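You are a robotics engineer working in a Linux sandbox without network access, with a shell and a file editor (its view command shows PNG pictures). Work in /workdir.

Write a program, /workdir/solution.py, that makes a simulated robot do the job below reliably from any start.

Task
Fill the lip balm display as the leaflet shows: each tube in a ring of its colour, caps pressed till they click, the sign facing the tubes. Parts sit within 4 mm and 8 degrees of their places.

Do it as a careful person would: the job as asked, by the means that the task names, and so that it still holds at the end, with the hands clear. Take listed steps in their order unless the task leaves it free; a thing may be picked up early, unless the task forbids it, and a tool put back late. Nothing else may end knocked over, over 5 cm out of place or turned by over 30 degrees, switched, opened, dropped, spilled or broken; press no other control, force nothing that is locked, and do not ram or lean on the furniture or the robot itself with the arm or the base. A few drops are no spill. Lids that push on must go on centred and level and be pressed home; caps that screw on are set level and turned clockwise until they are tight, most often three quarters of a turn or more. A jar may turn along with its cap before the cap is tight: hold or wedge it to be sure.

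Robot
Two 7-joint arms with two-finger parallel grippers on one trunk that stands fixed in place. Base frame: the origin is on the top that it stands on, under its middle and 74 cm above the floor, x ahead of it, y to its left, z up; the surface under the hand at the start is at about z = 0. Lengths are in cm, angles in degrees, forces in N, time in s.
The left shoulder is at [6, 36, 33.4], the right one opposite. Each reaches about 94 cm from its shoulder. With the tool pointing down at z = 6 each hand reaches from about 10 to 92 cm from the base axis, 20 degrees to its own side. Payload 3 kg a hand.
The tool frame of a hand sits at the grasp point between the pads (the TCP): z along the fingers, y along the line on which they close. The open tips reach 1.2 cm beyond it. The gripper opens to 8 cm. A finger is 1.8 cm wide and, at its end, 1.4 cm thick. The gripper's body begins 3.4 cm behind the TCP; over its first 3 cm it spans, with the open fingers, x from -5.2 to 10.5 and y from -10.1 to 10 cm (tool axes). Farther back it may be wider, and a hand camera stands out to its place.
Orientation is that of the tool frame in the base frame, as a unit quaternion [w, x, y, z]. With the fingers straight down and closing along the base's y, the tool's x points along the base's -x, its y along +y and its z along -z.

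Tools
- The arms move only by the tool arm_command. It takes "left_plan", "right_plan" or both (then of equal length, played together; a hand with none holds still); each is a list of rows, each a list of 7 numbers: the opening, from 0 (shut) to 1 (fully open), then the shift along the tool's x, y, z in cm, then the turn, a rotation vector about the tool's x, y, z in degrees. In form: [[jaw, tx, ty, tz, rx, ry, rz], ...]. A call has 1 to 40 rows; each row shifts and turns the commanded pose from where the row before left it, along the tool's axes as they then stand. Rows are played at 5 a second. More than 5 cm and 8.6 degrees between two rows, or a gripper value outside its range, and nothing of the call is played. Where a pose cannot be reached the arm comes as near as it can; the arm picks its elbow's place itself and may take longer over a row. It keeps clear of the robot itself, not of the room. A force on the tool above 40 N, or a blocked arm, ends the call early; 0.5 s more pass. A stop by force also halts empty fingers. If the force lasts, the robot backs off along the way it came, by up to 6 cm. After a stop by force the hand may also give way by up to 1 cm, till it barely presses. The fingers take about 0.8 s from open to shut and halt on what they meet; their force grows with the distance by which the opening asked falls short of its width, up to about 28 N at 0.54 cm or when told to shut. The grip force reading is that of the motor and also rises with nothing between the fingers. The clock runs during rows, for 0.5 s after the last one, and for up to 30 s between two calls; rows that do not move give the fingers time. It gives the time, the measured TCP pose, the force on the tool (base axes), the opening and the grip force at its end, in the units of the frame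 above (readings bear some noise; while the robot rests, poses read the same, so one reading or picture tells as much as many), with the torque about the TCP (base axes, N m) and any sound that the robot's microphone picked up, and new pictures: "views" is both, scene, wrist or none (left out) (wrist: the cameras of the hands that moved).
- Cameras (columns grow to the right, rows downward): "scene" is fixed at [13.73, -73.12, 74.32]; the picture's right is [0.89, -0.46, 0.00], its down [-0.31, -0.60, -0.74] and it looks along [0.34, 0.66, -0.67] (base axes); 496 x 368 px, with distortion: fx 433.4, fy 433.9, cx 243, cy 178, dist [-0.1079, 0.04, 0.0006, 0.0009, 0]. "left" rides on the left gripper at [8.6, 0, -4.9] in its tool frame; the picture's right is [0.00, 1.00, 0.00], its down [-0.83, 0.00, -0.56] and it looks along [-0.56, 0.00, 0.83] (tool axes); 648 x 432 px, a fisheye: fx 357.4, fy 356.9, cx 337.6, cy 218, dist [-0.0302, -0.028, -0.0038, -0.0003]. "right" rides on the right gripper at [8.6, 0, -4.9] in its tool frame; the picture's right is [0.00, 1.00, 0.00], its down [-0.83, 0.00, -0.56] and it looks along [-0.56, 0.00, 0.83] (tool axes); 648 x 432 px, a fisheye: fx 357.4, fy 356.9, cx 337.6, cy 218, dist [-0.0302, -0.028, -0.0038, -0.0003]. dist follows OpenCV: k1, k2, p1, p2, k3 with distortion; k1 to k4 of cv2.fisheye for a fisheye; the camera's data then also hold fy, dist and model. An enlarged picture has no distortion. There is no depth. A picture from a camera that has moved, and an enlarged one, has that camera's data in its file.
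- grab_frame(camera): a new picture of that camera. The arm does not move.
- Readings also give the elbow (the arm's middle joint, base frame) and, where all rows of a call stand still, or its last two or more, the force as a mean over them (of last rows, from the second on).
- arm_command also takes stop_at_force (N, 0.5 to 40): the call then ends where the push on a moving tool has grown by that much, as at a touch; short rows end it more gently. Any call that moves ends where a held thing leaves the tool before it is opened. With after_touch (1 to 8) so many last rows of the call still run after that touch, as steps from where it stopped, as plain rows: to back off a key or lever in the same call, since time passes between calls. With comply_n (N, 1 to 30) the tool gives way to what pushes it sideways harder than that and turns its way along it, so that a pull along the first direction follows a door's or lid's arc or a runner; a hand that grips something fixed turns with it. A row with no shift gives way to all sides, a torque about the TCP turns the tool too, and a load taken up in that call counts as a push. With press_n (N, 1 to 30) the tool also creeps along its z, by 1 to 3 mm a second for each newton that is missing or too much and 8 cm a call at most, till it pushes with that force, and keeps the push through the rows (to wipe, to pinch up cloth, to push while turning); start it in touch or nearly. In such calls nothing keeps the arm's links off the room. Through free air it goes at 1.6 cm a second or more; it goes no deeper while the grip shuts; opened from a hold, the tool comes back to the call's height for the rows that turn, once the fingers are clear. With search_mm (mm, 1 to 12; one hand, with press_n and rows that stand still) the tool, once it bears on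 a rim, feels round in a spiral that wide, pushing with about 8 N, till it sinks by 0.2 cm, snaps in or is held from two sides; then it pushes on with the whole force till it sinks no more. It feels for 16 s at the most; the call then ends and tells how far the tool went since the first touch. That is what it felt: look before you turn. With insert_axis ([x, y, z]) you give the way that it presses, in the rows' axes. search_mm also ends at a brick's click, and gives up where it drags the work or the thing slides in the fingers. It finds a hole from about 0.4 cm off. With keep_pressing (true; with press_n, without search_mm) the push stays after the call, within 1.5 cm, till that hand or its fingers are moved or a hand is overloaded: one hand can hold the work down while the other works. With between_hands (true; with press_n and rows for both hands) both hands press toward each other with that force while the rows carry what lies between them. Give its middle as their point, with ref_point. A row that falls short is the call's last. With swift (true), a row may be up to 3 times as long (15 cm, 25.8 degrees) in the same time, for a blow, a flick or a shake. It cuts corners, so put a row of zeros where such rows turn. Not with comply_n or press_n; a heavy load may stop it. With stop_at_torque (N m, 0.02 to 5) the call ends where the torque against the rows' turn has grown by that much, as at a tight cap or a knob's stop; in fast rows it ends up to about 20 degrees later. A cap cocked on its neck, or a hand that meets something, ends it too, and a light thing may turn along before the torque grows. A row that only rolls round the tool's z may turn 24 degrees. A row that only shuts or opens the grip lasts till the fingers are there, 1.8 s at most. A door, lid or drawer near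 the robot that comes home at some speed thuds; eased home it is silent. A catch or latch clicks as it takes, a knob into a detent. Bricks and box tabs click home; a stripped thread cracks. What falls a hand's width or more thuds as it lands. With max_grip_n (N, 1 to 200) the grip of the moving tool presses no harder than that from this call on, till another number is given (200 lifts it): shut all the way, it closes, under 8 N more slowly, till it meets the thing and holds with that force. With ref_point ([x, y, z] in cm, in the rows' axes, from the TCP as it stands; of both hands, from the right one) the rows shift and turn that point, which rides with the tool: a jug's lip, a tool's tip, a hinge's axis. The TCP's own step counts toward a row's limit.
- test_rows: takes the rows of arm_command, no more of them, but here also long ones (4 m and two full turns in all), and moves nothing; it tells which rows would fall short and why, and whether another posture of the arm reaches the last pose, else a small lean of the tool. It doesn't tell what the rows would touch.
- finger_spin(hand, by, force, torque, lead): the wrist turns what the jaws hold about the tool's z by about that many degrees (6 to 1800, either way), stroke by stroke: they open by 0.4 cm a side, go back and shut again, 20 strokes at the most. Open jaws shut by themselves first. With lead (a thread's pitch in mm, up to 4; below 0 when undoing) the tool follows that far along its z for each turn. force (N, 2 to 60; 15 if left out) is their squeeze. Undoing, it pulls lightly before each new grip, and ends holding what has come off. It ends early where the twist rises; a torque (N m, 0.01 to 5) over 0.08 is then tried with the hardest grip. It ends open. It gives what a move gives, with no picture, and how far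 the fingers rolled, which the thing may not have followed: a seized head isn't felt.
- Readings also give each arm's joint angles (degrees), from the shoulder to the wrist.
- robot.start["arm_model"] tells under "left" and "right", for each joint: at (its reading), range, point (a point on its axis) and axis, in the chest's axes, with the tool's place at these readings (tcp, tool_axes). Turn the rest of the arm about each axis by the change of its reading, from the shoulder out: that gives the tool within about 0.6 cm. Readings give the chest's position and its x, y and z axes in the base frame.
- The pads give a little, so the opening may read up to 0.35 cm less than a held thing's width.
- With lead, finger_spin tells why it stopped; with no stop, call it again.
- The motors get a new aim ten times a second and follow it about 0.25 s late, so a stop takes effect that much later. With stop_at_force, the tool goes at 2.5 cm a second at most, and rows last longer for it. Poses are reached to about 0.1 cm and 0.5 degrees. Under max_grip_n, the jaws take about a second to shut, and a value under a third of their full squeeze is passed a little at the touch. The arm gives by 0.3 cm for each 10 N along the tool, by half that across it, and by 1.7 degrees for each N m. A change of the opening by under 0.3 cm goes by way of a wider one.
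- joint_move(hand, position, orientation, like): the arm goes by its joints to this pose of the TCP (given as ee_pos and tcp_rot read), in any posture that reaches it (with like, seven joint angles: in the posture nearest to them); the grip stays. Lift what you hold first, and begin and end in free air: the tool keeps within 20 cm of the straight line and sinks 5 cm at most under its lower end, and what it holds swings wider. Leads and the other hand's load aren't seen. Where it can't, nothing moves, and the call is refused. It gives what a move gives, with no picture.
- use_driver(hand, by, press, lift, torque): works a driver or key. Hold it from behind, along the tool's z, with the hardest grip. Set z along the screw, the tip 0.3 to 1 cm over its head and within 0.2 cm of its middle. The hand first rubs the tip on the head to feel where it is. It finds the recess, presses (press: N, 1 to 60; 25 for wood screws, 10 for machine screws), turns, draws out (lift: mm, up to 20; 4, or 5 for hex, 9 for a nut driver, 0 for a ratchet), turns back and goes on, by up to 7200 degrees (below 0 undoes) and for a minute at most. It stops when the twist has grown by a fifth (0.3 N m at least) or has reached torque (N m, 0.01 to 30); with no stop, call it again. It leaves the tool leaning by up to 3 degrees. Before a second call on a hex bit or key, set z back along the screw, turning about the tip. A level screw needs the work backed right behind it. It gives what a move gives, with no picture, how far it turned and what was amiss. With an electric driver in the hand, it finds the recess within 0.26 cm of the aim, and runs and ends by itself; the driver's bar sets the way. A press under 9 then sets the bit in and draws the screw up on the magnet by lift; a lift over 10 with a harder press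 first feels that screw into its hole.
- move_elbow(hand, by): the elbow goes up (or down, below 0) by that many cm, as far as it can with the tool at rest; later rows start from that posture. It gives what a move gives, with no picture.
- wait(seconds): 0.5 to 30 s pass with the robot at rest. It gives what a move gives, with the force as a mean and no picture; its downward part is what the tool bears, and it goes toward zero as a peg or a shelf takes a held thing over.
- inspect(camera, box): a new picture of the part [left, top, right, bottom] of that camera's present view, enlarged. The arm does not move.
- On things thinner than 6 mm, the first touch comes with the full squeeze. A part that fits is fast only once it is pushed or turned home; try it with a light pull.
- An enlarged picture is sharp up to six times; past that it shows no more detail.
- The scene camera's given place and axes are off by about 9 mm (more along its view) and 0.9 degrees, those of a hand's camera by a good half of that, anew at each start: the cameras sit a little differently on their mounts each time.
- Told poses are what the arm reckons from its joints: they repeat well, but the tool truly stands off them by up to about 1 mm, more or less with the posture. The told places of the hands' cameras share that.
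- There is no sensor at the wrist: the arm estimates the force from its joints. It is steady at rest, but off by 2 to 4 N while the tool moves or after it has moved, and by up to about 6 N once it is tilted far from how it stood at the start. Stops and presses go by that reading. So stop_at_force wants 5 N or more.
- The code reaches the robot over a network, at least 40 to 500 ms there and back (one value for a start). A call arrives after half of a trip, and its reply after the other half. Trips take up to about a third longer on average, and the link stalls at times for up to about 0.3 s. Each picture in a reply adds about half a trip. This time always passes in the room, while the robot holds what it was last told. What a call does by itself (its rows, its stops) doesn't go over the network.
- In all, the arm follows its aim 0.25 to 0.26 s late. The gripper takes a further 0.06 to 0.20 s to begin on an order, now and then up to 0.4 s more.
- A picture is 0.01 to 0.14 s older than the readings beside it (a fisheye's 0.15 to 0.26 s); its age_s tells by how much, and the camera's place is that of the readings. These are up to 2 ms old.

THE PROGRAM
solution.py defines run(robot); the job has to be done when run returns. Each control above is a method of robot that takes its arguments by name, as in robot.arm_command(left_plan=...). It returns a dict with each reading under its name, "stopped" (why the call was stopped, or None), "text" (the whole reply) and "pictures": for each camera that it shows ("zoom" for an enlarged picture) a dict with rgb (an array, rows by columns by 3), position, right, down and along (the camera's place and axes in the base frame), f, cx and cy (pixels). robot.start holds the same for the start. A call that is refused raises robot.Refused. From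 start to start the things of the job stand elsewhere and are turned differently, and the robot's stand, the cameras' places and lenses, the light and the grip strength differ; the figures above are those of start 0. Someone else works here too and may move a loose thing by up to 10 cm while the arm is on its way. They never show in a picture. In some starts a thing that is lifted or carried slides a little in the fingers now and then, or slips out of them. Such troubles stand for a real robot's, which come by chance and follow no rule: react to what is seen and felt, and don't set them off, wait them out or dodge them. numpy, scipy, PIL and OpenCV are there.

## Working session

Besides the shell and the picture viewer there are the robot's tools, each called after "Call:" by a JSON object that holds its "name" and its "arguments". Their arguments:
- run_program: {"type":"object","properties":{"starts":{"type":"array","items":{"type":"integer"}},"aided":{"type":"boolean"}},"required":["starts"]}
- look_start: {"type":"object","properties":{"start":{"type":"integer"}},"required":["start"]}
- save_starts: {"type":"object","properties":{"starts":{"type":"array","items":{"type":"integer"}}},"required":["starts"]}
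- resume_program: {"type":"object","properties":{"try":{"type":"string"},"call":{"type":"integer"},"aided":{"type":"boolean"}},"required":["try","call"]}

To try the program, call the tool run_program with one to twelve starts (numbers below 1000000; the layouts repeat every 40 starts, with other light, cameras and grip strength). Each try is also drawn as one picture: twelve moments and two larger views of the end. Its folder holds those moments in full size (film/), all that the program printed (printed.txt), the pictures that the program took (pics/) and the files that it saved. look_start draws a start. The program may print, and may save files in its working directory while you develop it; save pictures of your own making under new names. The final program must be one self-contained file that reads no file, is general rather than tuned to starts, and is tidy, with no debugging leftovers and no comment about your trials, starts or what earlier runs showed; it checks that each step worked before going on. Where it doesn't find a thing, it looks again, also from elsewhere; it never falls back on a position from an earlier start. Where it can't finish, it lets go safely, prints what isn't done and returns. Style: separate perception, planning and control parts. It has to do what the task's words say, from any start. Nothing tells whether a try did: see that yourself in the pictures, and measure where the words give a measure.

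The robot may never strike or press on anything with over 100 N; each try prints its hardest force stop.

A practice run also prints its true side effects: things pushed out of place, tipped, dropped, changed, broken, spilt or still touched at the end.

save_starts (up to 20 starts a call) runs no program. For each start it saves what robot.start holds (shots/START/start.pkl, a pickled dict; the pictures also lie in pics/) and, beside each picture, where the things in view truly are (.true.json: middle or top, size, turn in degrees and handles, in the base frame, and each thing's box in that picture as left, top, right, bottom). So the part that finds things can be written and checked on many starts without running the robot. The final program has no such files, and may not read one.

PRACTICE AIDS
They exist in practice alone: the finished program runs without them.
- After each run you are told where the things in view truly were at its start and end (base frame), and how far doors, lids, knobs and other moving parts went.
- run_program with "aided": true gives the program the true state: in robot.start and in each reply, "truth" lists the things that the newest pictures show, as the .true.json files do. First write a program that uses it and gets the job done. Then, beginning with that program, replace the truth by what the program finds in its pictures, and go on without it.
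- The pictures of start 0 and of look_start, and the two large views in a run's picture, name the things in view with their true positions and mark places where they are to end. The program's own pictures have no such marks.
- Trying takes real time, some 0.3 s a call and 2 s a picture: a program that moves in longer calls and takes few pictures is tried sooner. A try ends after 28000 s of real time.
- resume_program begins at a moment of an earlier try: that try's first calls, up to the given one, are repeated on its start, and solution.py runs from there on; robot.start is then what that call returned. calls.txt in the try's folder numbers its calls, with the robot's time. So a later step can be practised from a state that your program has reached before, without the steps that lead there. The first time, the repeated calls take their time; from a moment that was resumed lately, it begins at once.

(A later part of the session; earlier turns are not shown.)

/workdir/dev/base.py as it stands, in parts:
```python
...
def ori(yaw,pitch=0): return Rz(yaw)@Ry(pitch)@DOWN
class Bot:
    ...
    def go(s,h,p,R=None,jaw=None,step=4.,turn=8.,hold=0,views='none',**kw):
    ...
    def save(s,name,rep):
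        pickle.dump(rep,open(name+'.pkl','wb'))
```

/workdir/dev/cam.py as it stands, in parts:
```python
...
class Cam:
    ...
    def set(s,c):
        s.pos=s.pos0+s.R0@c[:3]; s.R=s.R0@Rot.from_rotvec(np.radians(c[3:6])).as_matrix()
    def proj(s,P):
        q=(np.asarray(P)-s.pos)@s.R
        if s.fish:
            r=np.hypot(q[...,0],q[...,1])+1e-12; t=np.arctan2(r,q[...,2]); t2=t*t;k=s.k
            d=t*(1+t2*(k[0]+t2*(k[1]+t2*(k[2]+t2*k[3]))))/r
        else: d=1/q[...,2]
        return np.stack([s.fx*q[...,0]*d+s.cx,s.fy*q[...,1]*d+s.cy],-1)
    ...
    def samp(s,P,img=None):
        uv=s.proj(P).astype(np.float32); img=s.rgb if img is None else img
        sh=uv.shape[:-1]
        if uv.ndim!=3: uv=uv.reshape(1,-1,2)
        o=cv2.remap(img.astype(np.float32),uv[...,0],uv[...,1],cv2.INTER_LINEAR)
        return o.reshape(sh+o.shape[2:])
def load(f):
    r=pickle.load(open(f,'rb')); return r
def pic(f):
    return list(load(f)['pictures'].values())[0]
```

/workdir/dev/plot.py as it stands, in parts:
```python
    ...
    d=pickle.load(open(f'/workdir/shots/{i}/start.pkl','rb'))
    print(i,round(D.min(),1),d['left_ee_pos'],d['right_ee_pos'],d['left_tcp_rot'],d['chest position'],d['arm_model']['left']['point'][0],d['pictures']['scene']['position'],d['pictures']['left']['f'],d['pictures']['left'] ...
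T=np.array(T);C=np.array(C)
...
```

View /workdir/dev/v.png

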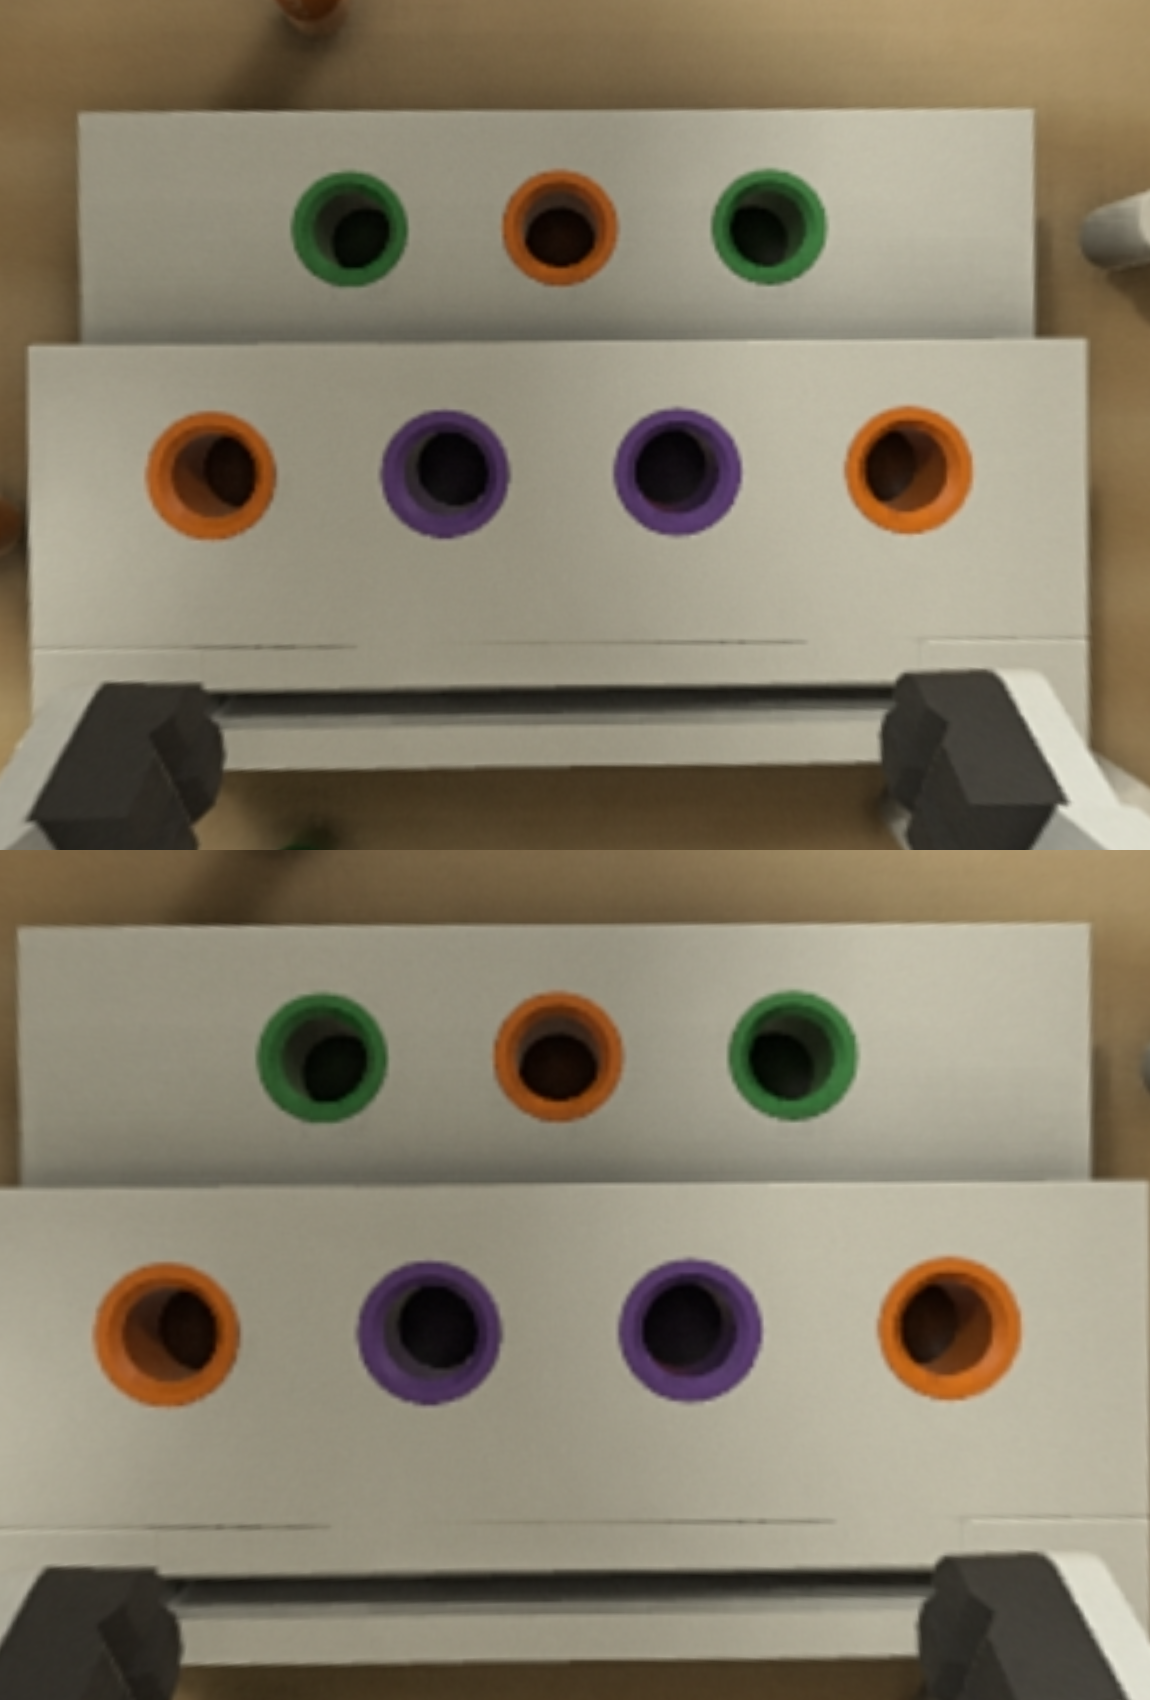

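```bash
cd /workdir/dev; cat > ba.py <<'E'
from cam import *
D='/workdir/runs/005_start0/'
R0=np.array([[36.4,-5.5+4.6*k,4.6] for k in (-1.5,-.5,.5,1.5)]+[[31.1,-5.5+4.6*k,2.6] for k in (-1,0,1)])
def ring_obs(c,C):
    # radial edge search, iterate circle fit on the ring's plane
    a=np.linspace(0,2*np.pi,48,endpoint=False); d=np.stack([np.cos(a),np.sin(a),0*a],1)
    g=np.stack(np.meshgrid(np.arange(-2.2,2.2,.05),np.arange(-2.2,2.2,.05),indexing='ij'),-1)
    G=np.dstack([g,0*g[...,0]])+C
    uv=c.proj(G[20:-20,20:-20]); H,W=c.rgb.shape[:2]
    if uv.min()<15 or uv[...,0].max()>W-15 or uv[...,1].max()>H-15: return None
    im=c.samp(G); m=im.min(-1)<0.6*np.percentile(im.min(-1),70)
    n,lab,st,ce=cv2.connectedComponentsWithStats(m.astype(np.uint8)); l=lab[44,44]
    if l==0: return None
    C=C+[ce[l][1]*.05-2.2,ce[l][0]*.05-2.2,0]
    for it in range(3):
        rr=np.arange(1.05,1.55,.01)
        P=C+d[:,None]*rr[None,:,None]
        v=c.samp(P); 
        inn=v[:,5:12].mean(1); out=v[:,-10:].mean(1); w=out-inn
        t=((v-inn[:,None])*w[:,None]).sum(-1)/(w*w).sum(-1)[:,None]
        r=rr[8]+(1-t[:,8:-5]).sum(1)*.01-.005
        A=np.stack([d[:,0],d[:,1],np.ones(48)],1); s=np.linalg.lstsq(A,r,rcond=None)[0]
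        res=r-A@s; C=C+[s[0],s[1],0]
    return c.proj(C),s[2],res.std()
obs=[]
for k in range(14):
  for pre in ('c','cz'):
    c=Cam(pic(D+f'{pre}{k}.pkl'))
    for j in range(7):
        o=ring_obs(c,R0[j])
        if o is not None and o[2]<.025: obs.append((pre,k,c,j,*o))
print(len(obs))
for pre in ('c','cz'):
  ob=[o for o in obs if o[0]==pre]; print(pre,len(ob),'r',np.mean([o[5] for o in ob]),np.mean([o[6] for o in ob]))
  def f(x):
    out=[]
    for _,k,c,j,uv,r,s in ob:
        c.set(x[(k//7)*6:(k//7)*6+6]); C=x[12:33].reshape(7,3)[j]+(x[33:36] if k>=7 else 0)
        out+=list((c.proj(C)-uv)/c.fx*np.linalg.norm(C-c.pos))
    return np.array(out)
  s=least_squares(f,np.r_[np.zeros(12),R0.ravel(),0,0,0]); x=s.x
  print('rms cm',s.fun.std(),x[:12].reshape(2,6),x[12:33].reshape(7,3),x[33:],sep='\n')
  r=s.fun.reshape(-1,2); ks=np.array([o[1] for o in ob])
  for k in range(14): print(k,r[ks==k].mean(0),r[ks==k].std(0),(ks==k).sum())
  np.save(f'cal_{pre}.npy',x)
E
python3 ba.py
```

```text
192
c 98 r 1.2677599830952069 0.009510399093836755
rms cm
0.04253529147057112
[[ 0.388  0.022  0.443 -0.198  0.151  0.953]
 [ 0.017 -0.386 -0.313  0.295  0.183  0.873]]
[[ 36.38  -12.243   4.565]
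 [ 36.432  -7.705   4.577]
 [ 36.484  -3.164   4.594]
 [ 36.533   1.371   4.621]
 [ 31.282  -9.915   2.767]
 [ 31.335  -5.375   2.775]
 [ 31.39   -0.832   2.791]]
[-0.001 -0.109  0.07 ]
0 [-0.041 -0.006] [0.013 0.026] 7
1 [-0.002  0.003] [0.015 0.008] 7
2 [0.032 0.053] [0.02  0.027] 7
3 [-0.017 -0.036] [0.016 0.013] 7
4 [0.004 0.025] [0.046 0.047] 7
5 [ 0.066 -0.015] [0.005 0.02 ] 7
6 [-0.042 -0.023] [0.018 0.017] 7
7 [ 0.008 -0.008] [0.01  0.008] 7
8 [-0.002 -0.113] [0.022 0.016] 7
9 [-0.031  0.008] [0.01  0.006] 7
10 [0.028 0.   ] [0.018 0.023] 7
11 [-0.028  0.027] [0.034 0.026] 7
12 [-0.017  0.069] [0.008 0.022] 7
13 [0.043 0.017] [0.009 0.01 ] 7
cz 94 r 1.2755647011774969 0.006627319873051422
rms cm
0.011917196544190623
[[ 0.132  0.158  0.187  0.369  0.79   0.368]
 [ 0.087 -0.25  -0.567  0.616 -0.202  0.144]]
[[ 36.477 -12.338   4.577]
 [ 36.472  -7.747   4.576]
 [ 36.467  -3.157   4.574]
 [ 36.461   1.435   4.575]
 [ 31.278 -10.05    2.783]
 [ 31.272  -5.459   2.785]
 [ 31.266  -0.868   2.781]]
[ 0.04  -0.107  0.082]
0 [ 0.004 -0.006] [0.003 0.004] 7
1 [0.005 0.018] [0.004 0.002] 7
2 [-0.019 -0.008] [0.002 0.002] 7
3 [0.016 0.015] [0.002 0.009] 7
4 [ 0.009 -0.01 ] [0.006 0.004] 7
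5 [-0.016 -0.014] [0.004 0.006] 7
6 [0.001 0.008] [0.004 0.003] 5
7 [-0.007 -0.002] [0.004 0.002] 7
8 [-0.012 -0.002] [0.004 0.002] 7
9 [ 0.018 -0.006] [0.004 0.003] 7
10 [-0.006  0.015] [0.002 0.003] 7
11 [-0.005  0.012] [0.003 0.004] 7
12 [ 0.014 -0.012] [0.005 0.004] 7
13 [-0.002 -0.008] [0.003 0.003] 5
```

```bash
cd /workdir/dev; cat > meas.py <<'E'
from cam import *
D='/workdir/runs/005_start0/'
x=np.load('cal_cz.npy'); CR={'right':x[:6],'left':x[6:12]}
def ortho(c,o,u,v,ur,vr,res,tick=1):
    a=np.arange(ur[0],ur[1],res); b=np.arange(vr[0],vr[1],res)
    P=np.array(o)+a[None,:,None]*np.array(u)+b[:,None,None]*np.array(v)
    im=np.clip(c.samp(P)*1.25,0,255).astype(np.uint8)[:,:,::-1].copy(); ov=im.copy()
    for t in np.arange(np.ceil(ur[0]/tick)*tick,ur[1],tick):
        i=int(round((t-ur[0])/res)); cv2.line(ov,(i,0),(i,9999),(255,255,0)); cv2.putText(im,f'{t:g}',(i+1,12),0,.4,(0,0,255));cv2.putText(ov,f'{t:g}',(i+1,12),0,.4,(0,0,255))
    for t in np.arange(np.ceil(vr[0]/tick)*tick,vr[1],tick):
        i=int(round((t-vr[0])/res)); cv2.line(ov,(0,i),(9999,i),(255,255,0)); cv2.putText(im,f'{t:g}',(1,i-2),0,.4,(0,0,255));cv2.putText(ov,f'{t:g}',(1,i-2),0,.4,(0,0,255))
    return cv2.addWeighted(im,.7,ov,.3,0)
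if __name__=='__main__':
    ims=[]
    for k in (1,4):
        c=Cam(pic(D+f'g{k}.pkl'),CR['left']); r=load(D+f'gs{k}.pkl')
        q=r['right_tcp_rot']; R=Rot.from_quat([*q[1:],q[0]]).as_matrix(); p=np.array(r['right_ee_pos'])
        ims.append(ortho(c,p,R[:,0] if k==1 else R[:,1],R[:,2],(-12,12),(-17,3),.025))
    c=Cam(pic(D+'cz0.pkl'),CR['right'])
    b=ortho(c,[35.47,-5.45,4.58],[0,1,0],[1,0,0],(-12,12),(-8,8),.025)
    c=Cam(pic(D+'cz3.pkl'),CR['right'])
    b2=ortho(c,[35.47,-5.45,4.58],[0,1,0],[1,0,0],(-12,12),(-8,8),.025)
    cv2.imwrite('v.png',np.vstack([np.hstack(ims),np.hstack([b,b2])]))
E
python3 meas.py
```

```text
(no output)
```

View /workdir/dev/v.png

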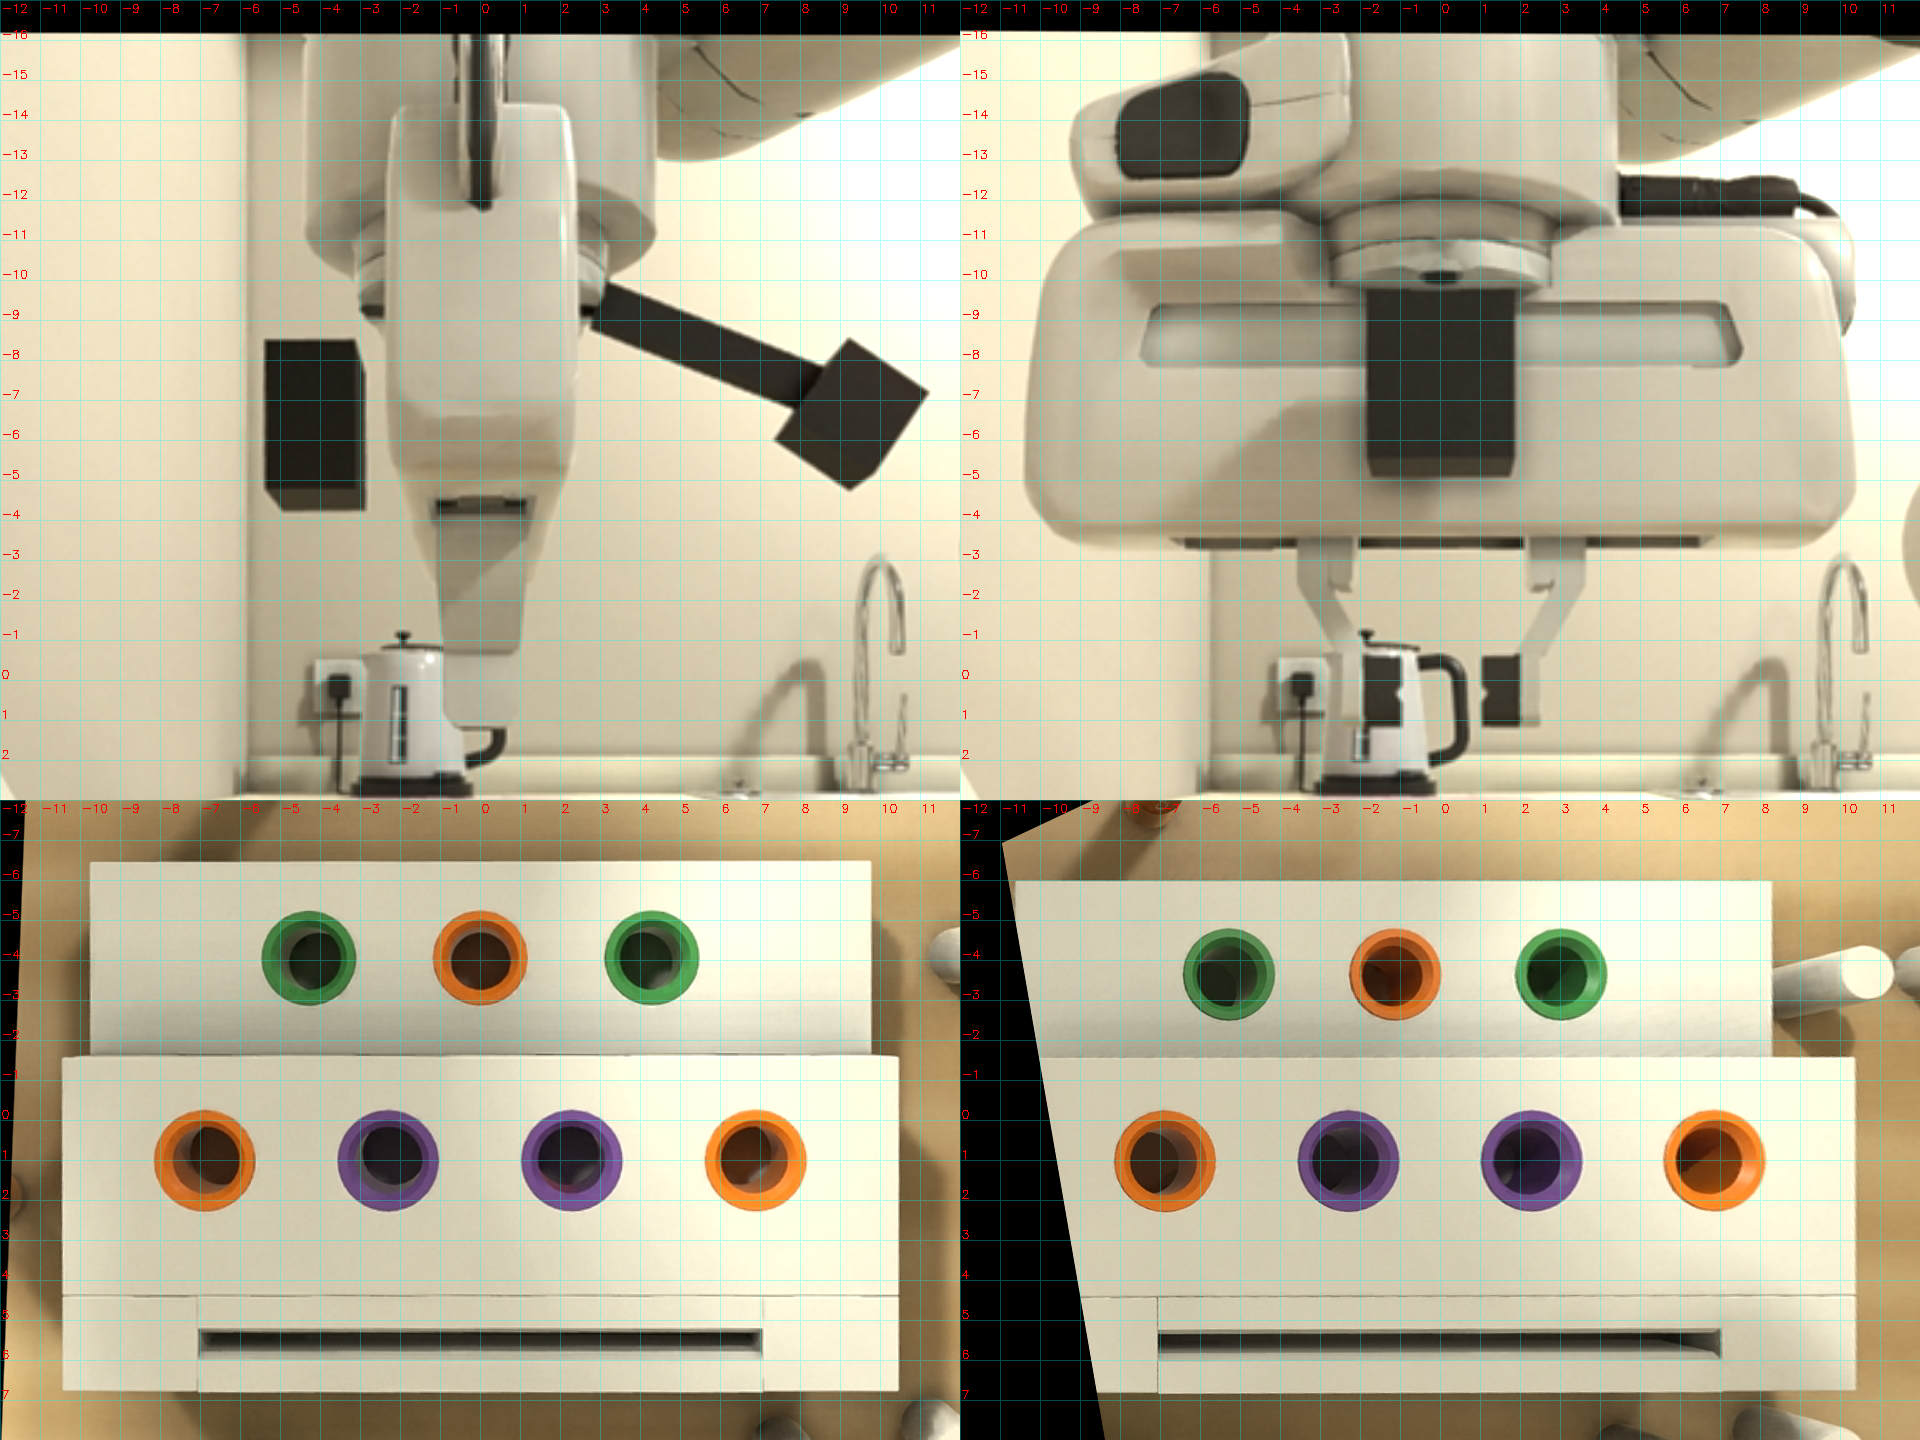

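```bash
cd /workdir; cat > dev/e3.py <<'E'
def run(robot):
    b=Bot(robot)
    def zoom(h,n,box):
        r=robot.inspect(camera=h,box=box); b.save(n,r)
    def show():
        print('   ',[l for l in b.last['text'].split('\n') if not any(k in l for k in ('joint','elbow','chest','tcp_rot'))])
    b.go('left',[40,22,30],ori(0))
    b.go('right',[45,-22,32],ori(0))
    b.go('right',[38.1,-19.85,14],ori(0),jaw=.45,hold=2)
    zoom('right','t0',[278,150,398,270])
    b.go('right',[38.1+.2,-19.85,4.1],step=2,hold=2); zoom('right','t1',[238,232,438,432])
    b.go('right',[38.1+.2,-19.85,4.1],jaw=0,hold=4); show(); zoom('right','t2',[238,232,438,432])
    b.go('right',[38.1,-19.85,10.5],hold=2); show(); zoom('right','t3',[238,232,438,432])
    b.go('right',[36.47,-12.34,9.5],hold=2); zoom('right','t4',[238,232,438,432])
    b.go('right',[36.47,-12.34,5.5],step=.4,stop_at_force=6); show(); zoom('right','t5',[238,232,438,432])
    b.go('right',b.cmd['right'][0],jaw=.4,hold=3); show()
    b.go('right',[36.47,-12.34,13],hold=2); zoom('right','t6',[238,152,438,352])
    b.go('right',[36.47,-30,25])
    b.go('left',[31.1,8.4,12],ori(90),jaw=.45,hold=2)
    b.go('left',[31.1,8.4,1.7],step=2,hold=2); zoom('left','c1',[238,232,438,432])
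    b.go('left',[31.1,8.4,1.7],jaw=0,hold=4); show(); zoom('left','c2',[238,232,438,432])
    b.go('left',[31.1,8.4,12],hold=2); show(); zoom('left','c3',[238,232,438,432])
    b.go('left',[36.51,-12.45,12],ori(0),hold=2); zoom('left','c4',[238,232,438,432])
    for z in np.arange(10.6,8.0,-.2):
        b.go('left',[36.51,-12.45,z],hold=2); show()
        if abs(b.last['left_ft_force'][2])>30 or b.last['stopped']: break
    zoom('left','c5',[238,232,438,432])
    b.go('left',b.cmd['left'][0],jaw=.4,hold=3); show()
    b.go('left',[36.51,-12.45,15],hold=2); zoom('left','c6',[238,152,438,352])
    b.go('left',[42.3,27.3,20],ori(94),jaw=.4,hold=2);  zoom('left','s0',[158,72,518,432])
    b.go('left',[42.3,27.2,11.2],step=2,hold=2);  zoom('left','s1',[158,72,518,432])
    b.go('left',[42.3,27.2,11.2],jaw=0,hold=4); show()
    b.go('left',[42.3,27.2,22],step=1,hold=2); show(); zoom('left','s2',[158,72,518,432])
    b.go('left',[41.11,-5.56,17],ori(90),hold=2); zoom('left','s3',[158,72,518,432]);  r=robot.grab_frame(camera='left'); b.save('s3f',r)
    b.go('left',[41.11,-5.56,11],step=.4,stop_at_force=6); show()
    b.go('left',b.cmd['left'][0],jaw=.4,hold=3); show()
    b.go('left',[41.11,-5.56,25],hold=2); b.go('left',[30,-5.56,25],ori(0),views='both')
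E
cat dev/base.py dev/e3.py > solution.py
```

```text
(no output)
```

Call:
{"name": "run_program", "arguments": {"starts": [0], "aided": true}}

```text
start 0: the program ran to its end; ended at 88 s after 58 calls; force stops 0; side effects: none; picture: runs/006_start0/film.png
truly, at the start (base frame, cm): display block middle [35.5, -5.5, 2.3], turned -90.0 degrees; orange lip balm middle [18.3, -14.3, 3.0], turned 28.0 degrees; purple lip balm middle [21.9, -28.6, 3.0], turned 140.0 degrees; purple lip balm middle [46.8, -28.0, 3.5], turned 97.0 degrees; orange lip balm middle [25.1, -11.5, 3.0], turned 28.0 degrees; green lip balm middle [46.6, -12.0, 3.0], turned 35.0 degrees; orange lip balm middle [38.1, -19.9, 3.0], turned 167.0 degrees; green lip balm middle [27.9, -29.1, 3.5], turned 38.0 degrees; lip balm sign middle [42.3, 27.3, 6.5], turned -86.0 degrees; lip balm cap middle [31.1, 8.5, 1.1], turned 102.0 degrees; lip balm cap middle [45.5, 3.3, 1.1], turned -175.0 degrees; lip balm cap middle [49.6, -4.5, 1.1], turned 62.0 degrees; lip balm cap middle [45.1, 25.5, 1.6], turned -62.0 degrees; lip balm cap middle [18.8, 6.2, 1.1], turned -30.0 degrees; lip balm cap middle [30.4, 12.9, 1.1], turned -114.0 degrees; lip balm cap middle [44.9, 7.7, 1.1], turned -106.0 degrees
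truly, at the end (base frame, cm): display block middle [35.5, -5.5, 2.3], turned -90.0 degrees; orange lip balm middle [18.3, -14.3, 3.0], turned 28.0 degrees; purple lip balm middle [21.9, -28.6, 3.0], turned 140.0 degrees; purple lip balm middle [46.8, -28.0, 3.5], turned 97.0 degrees; orange lip balm middle [25.1, -11.5, 3.0], turned 28.0 degrees; green lip balm middle [46.6, -12.0, 3.0], turned 35.0 degrees; orange lip balm middle [36.5, -12.4, 6.0], turned 167.0 degrees; green lip balm middle [27.9, -29.1, 3.5], turned 38.0 degrees; lip balm sign middle [41.4, -5.4, 9.0], turned -90.0 degrees; lip balm cap middle [36.5, -12.4, 8.7], turned 9.0 degrees; lip balm cap middle [45.5, 3.3, 1.1], turned -175.0 degrees; lip balm cap middle [49.6, -4.5, 1.1], turned 62.0 degrees; lip balm cap middle [45.1, 25.5, 1.6], turned -62.0 degrees; lip balm cap middle [18.8, 6.2, 1.1], turned -30.0 degrees; lip balm cap middle [30.4, 12.9, 1.1], turned -114.0 degrees; lip balm cap middle [44.9, 7.7, 1.1], turned -106.0 degrees
: [0.12, -0.03, -0.19]', 'right_finger_gap: 3.21', 'right_grip_force: 0.1']
left t 73.9 err [-0.02 -0.12 -0.07] [ 0.162  0.006 -0.112] stop None F [-1.4, -0.3, -0.7] gap 0.36 q [-35.5, -30.8, 52.7, 156.8, 32.9, 48.1, 83.5]
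    ['t: 73.9', 'left_ee_pos: [42.28, 27.08, 21.93]', 'left_ft_force: [-1.4, -0.3, -0.7]', 'left_mean force: [-1.75, -0.19, -0.84]', 'left_wrist_torque: [0.01, -0.17, -0.1]', 'left_finger_gap: 0.36', 'left_grip_force: 27.8', 'right_ee_pos: [36.4, -30.01, 25.03]', 'right_ft_force: [0.2, -1.2, -0.8]', 'right_mean force: [0.09, -1.18, -1.05]', 'right_wrist_torque: [0.12, -0.05, -0.22]', 'right_finger_gap: 3.21', 'right_grip_force: 0.1']
left t 77.3 err [-0.02 -0.07 -0.1 ] [-0.081  0.243  0.081] stop None F [0.3, 0.0, -2.1] gap 0.36 q [-63.4, -34.6, 111.2, 125.2, 43.9, 50.3, 110.2]
left t 81.0 err [ 0.05 -0.07  2.72] [-0.081  0.243  0.   ] stop stopped in row 10 (left hand): the force on the tool changed by as much as was asked; the commanded pose now lies on the row's line, as far along as the tool got F [-1.3, 1.4, -0.1] gap 0.36 q [-67.1, -37.6, 116.0, 125.1, 48.1, 47.9, 107.7]
    ['t: 81.0', 'left_ee_pos: [41.16, -5.63, 13.72]', 'left_ft_force: [-1.3, 1.4, -0.1]', 'left_wrist_torque: [-0.24, -0.09, -0.07]', 'left_finger_gap: 0.36', 'left_grip_force: 27.2', 'right_ee_pos: [36.4, -30.01, 25.02]', 'right_ft_force: [0.0, 0.8, -0.5]', 'right_wrist_torque: [-0.08, -0.02, -0.16]', 'right_finger_gap: 3.21', 'right_grip_force: 0.1', "stopped in row 10 (left hand): the force on the tool changed by as much as was asked; the commanded pose now lies on the row's line, as far along as the tool got"]
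left t 82.9 err [-0.04  0.05  0.  ] [0. 0. 0.] stop None F [-1.1, -0.1, -1.6] gap 3.15 q [-66.9, -37.5, 115.9, 125.2, 48.1, 47.8, 107.7]
    ['t: 82.9', 'left_ee_pos: [41.12, -5.58, 13.72]', 'left_ft_force: [-1.1, -0.1, -1.6]', 'left_mean force: [-1.36, 0.21, -1.46]', 'left_wrist_torque: [-0.09, -0.08, -0.06]', 'left_finger_gap: 3.15', 'left_grip_force: 0.0', 'right_ee_pos: [36.4, -30.01, 25.02]', 'right_ft_force: [-0.1, -0.1, -0.7]', 'right_mean force: [0.02, 0.22, -0.49]', 'right_wrist_torque: [0.01, -0.02, -0.17]', 'right_finger_gap: 3.21', 'right_grip_force: 0.1']
left t 84.7 err [-0.14 -0.02 -0.03] [ 0.162 -0.324  0.162] stop None F [-0.6, -0.8, 0.2] gap 3.15 q [-51.4, -36.7, 94.3, 122.6, 42.4, 62.0, 110.9]
left t 87.8 err [-0.11  0.03 -0.01] [-0.229 -0.344 -0.115] stop None F [-1.0, 1.1, 1.1] gap 3.15 q [-15.4, -20.3, 74.3, 137.2, 25.3, 50.9, 41.4]
```

```bash
cd /workdir/runs/006_start0; grep -v "^    \[" printed.txt | cut -c1-210 | sed 's/ q \[.*//; s/stop None//'; grep -o -i "'[^']*\(sound\|click\)[^']*'" printed.txt; grep -n -i click printed.txt | cut -c1-200; python3 -c "
import cv2,numpy as np,pickle
L=lambda n: cv2.resize(pickle.load(open(n+'.pkl','rb'))['pictures']['zoom']['rgb'][:,:,::-1],(480,480),interpolation=cv2.INTER_AREA)
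N='t1 t2 t3 t4 t5 t6 c1 c2 c3 c4 c5 c6 s0 s1 s2 s3'.split()
cv2.imwrite('/workdir/dev/v.png',np.vstack([np.hstack([L(n) for n in N[r*4:r*4+4]]) for r in range(4)]))
"
```

```text
left t 1.5 err [-0.1  -0.04 -0.05] [-0.229 -0.229  0.   ]  F [-1.1, -0.6, 1.0] gap 8.0
right t 3.5 err [-0.02 -0.03  0.01] [ 0.    -0.229  0.   ]  F [0.7, -0.2, -0.9] gap 8.0
right t 5.6 err [-0.02  0.01  0.01] [ 0.    -0.115  0.   ]  F [-0.3, 0.4, 1.4] gap 3.65
right t 8.2 err [-0.01 -0.03  0.03] [ 0.    -0.115  0.   ]  F [1.0, 1.2, -0.4] gap 3.65
right t 10.8 err [-0.01 -0.03  0.04] [ 0.    -0.115  0.   ]  F [1.1, 0.8, -0.9] gap 1.52
right t 12.8 err [-0.01 -0.04  0.02] [ 0.    -0.115 -0.115]  F [-0.4, -0.7, -1.3] gap 1.52
right t 14.8 err [ 0.   -0.04 -0.02] [ 0.115 -0.115  0.   ]  F [0.2, 0.2, 0.3] gap 1.52
right t 16.9 err [0.05 0.02 3.04] [ 0.115 -0.115  0.   ] stop stopped in row 5 (right hand): the force on the tool changed by as much as was asked; the commanded pose now lies on the row's line, as far along as
right t 19.0 err [ 0.   -0.01 -0.01] [-0.115  0.    -0.   ]  F [1.3, -0.2, -0.8] gap 3.21
right t 20.6 err [ 0.   -0.03 -0.1 ] [-0.115  0.    -0.   ]  F [0.1, 1.2, -2.1] gap 3.21
right t 23.0 err [-0.11 -0.02  0.03] [ 0.229 -0.115  0.   ]  F [-0.5, -0.4, -1.3] gap 3.21
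left t 26.8 err [-0.02 -0.06 -0.04] [ 0.081  0.081 -0.081]  F [-1.2, -0.9, 0.6] gap 3.63
left t 29.2 err [-0.01 -0.09 -0.06] [ 0.081  0.081 -0.081]  F [-0.8, -1.5, 1.7] gap 3.63
left t 31.7 err [-0.01 -0.09 -0.05] [ 0.081  0.081 -0.081]  F [-0.9, -0.3, 1.3] gap 1.6
left t 34.0 err [-0.04 -0.08 -0.04] [ 0.081  0.081 -0.081]  F [-1.3, -0.6, -1.6] gap 1.6
left t 38.0 err [ 0.03 -0.04 -0.07] [-0.344 -0.115  0.229]  F [-3.0, -0.1, -0.6] gap 1.6
left t 39.8 err [ 0.02 -0.09  0.01] [-0.344 -0.115  0.229]  F [-1.1, 0.5, 1.3] gap 1.6
left t 41.2 err [ 0.08 -0.16  0.22] [-0.344 -0.115  0.229]  F [-1.1, 1.5, 6.9] gap 1.6
left t 42.5 err [ 0.06 -0.13  0.37] [-0.344 -0.115  0.229]  F [-0.5, -0.1, 9.8] gap 1.6
left t 43.9 err [ 0.06 -0.11  0.44] [-0.344 -0.115  0.229]  F [-2.6, 1.3, 11.7] gap 1.6
left t 45.3 err [ 0.05 -0.08  0.06] [-0.344 -0.229  0.229]  F [-1.1, -0.3, 3.7] gap 1.6
left t 46.6 err [ 0.11 -0.07  0.19] [-0.458 -0.344  0.229]  F [-0.6, -0.1, 6.5] gap 1.6
left t 48.0 err [ 0.15 -0.07  0.34] [-0.458 -0.344  0.229]  F [0.5, 0.2, 8.2] gap 1.6
left t 49.4 err [ 0.13 -0.09  0.14] [-0.458 -0.344  0.229]  F [-0.5, -0.3, 4.3] gap 1.6
left t 50.8 err [ 0.12 -0.08  0.22] [-0.458 -0.344  0.344]  F [0.5, -0.8, 6.1] gap 1.6
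left t 52.1 err [ 0.18 -0.13  0.4 ] [-0.573 -0.458  0.344]  F [0.0, 1.6, 12.7] gap 1.6
left t 53.5 err [ 0.22 -0.12  0.59] [-0.573 -0.458  0.344]  F [0.2, 0.6, 13.5] gap 1.6
left t 54.9 err [ 0.26 -0.16  0.73] [-0.688 -0.458  0.229]  F [1.5, 0.8, 18.5] gap 1.6
left t 56.2 err [ 0.24 -0.15  0.83] [-0.573 -0.458  0.229]  F [2.1, 3.1, 21.6] gap 1.6
left t 59.8 err [ 0.36 -0.06  0.92] [-0.573 -0.573  0.229]  F [-2.0, -0.8, -1.6] gap 3.19
left t 61.3 err [ 0.03 -0.07 -0.08] [-0.115  0.115 -0.229]  F [-1.4, 1.9, -0.4] gap 3.19
left t 65.4 err [-0.06 -0.01 -0.08] [-0.162 -0.006 -0.112]  F [-0.9, -1.0, -0.8] gap 3.19
left t 68.0 err [-0.05 -0.03  0.  ] [ 0.246 -0.072 -0.112]  F [-1.1, -1.7, 0.9] gap 3.19
left t 70.5 err [ 0.04 -0.08 -0.01] [-0.168  0.156 -0.112]  F [-1.6, 0.5, -1.9] gap 0.36
left t 73.9 err [-0.02 -0.12 -0.07] [ 0.162  0.006 -0.112]  F [-1.4, -0.3, -0.7] gap 0.36
left t 77.3 err [-0.02 -0.07 -0.1 ] [-0.081  0.243  0.081]  F [0.3, 0.0, -2.1] gap 0.36
left t 81.0 err [ 0.05 -0.07  2.72] [-0.081  0.243  0.   ] stop stopped in row 10 (left hand): the force on the tool changed by as much as was asked; the commanded pose now lies on the row's line, as far along 
left t 82.9 err [-0.04  0.05  0.  ] [0. 0. 0.]  F [-1.1, -0.1, -1.6] gap 3.15
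left t 84.7 err [-0.14 -0.02 -0.03] [ 0.162 -0.324  0.162]  F [-0.6, -0.8, 0.2] gap 3.15
left t 87.8 err [-0.11  0.03 -0.01] [-0.229 -0.344 -0.115]  F [-1.0, 1.1, 1.1] gap 3.15
```

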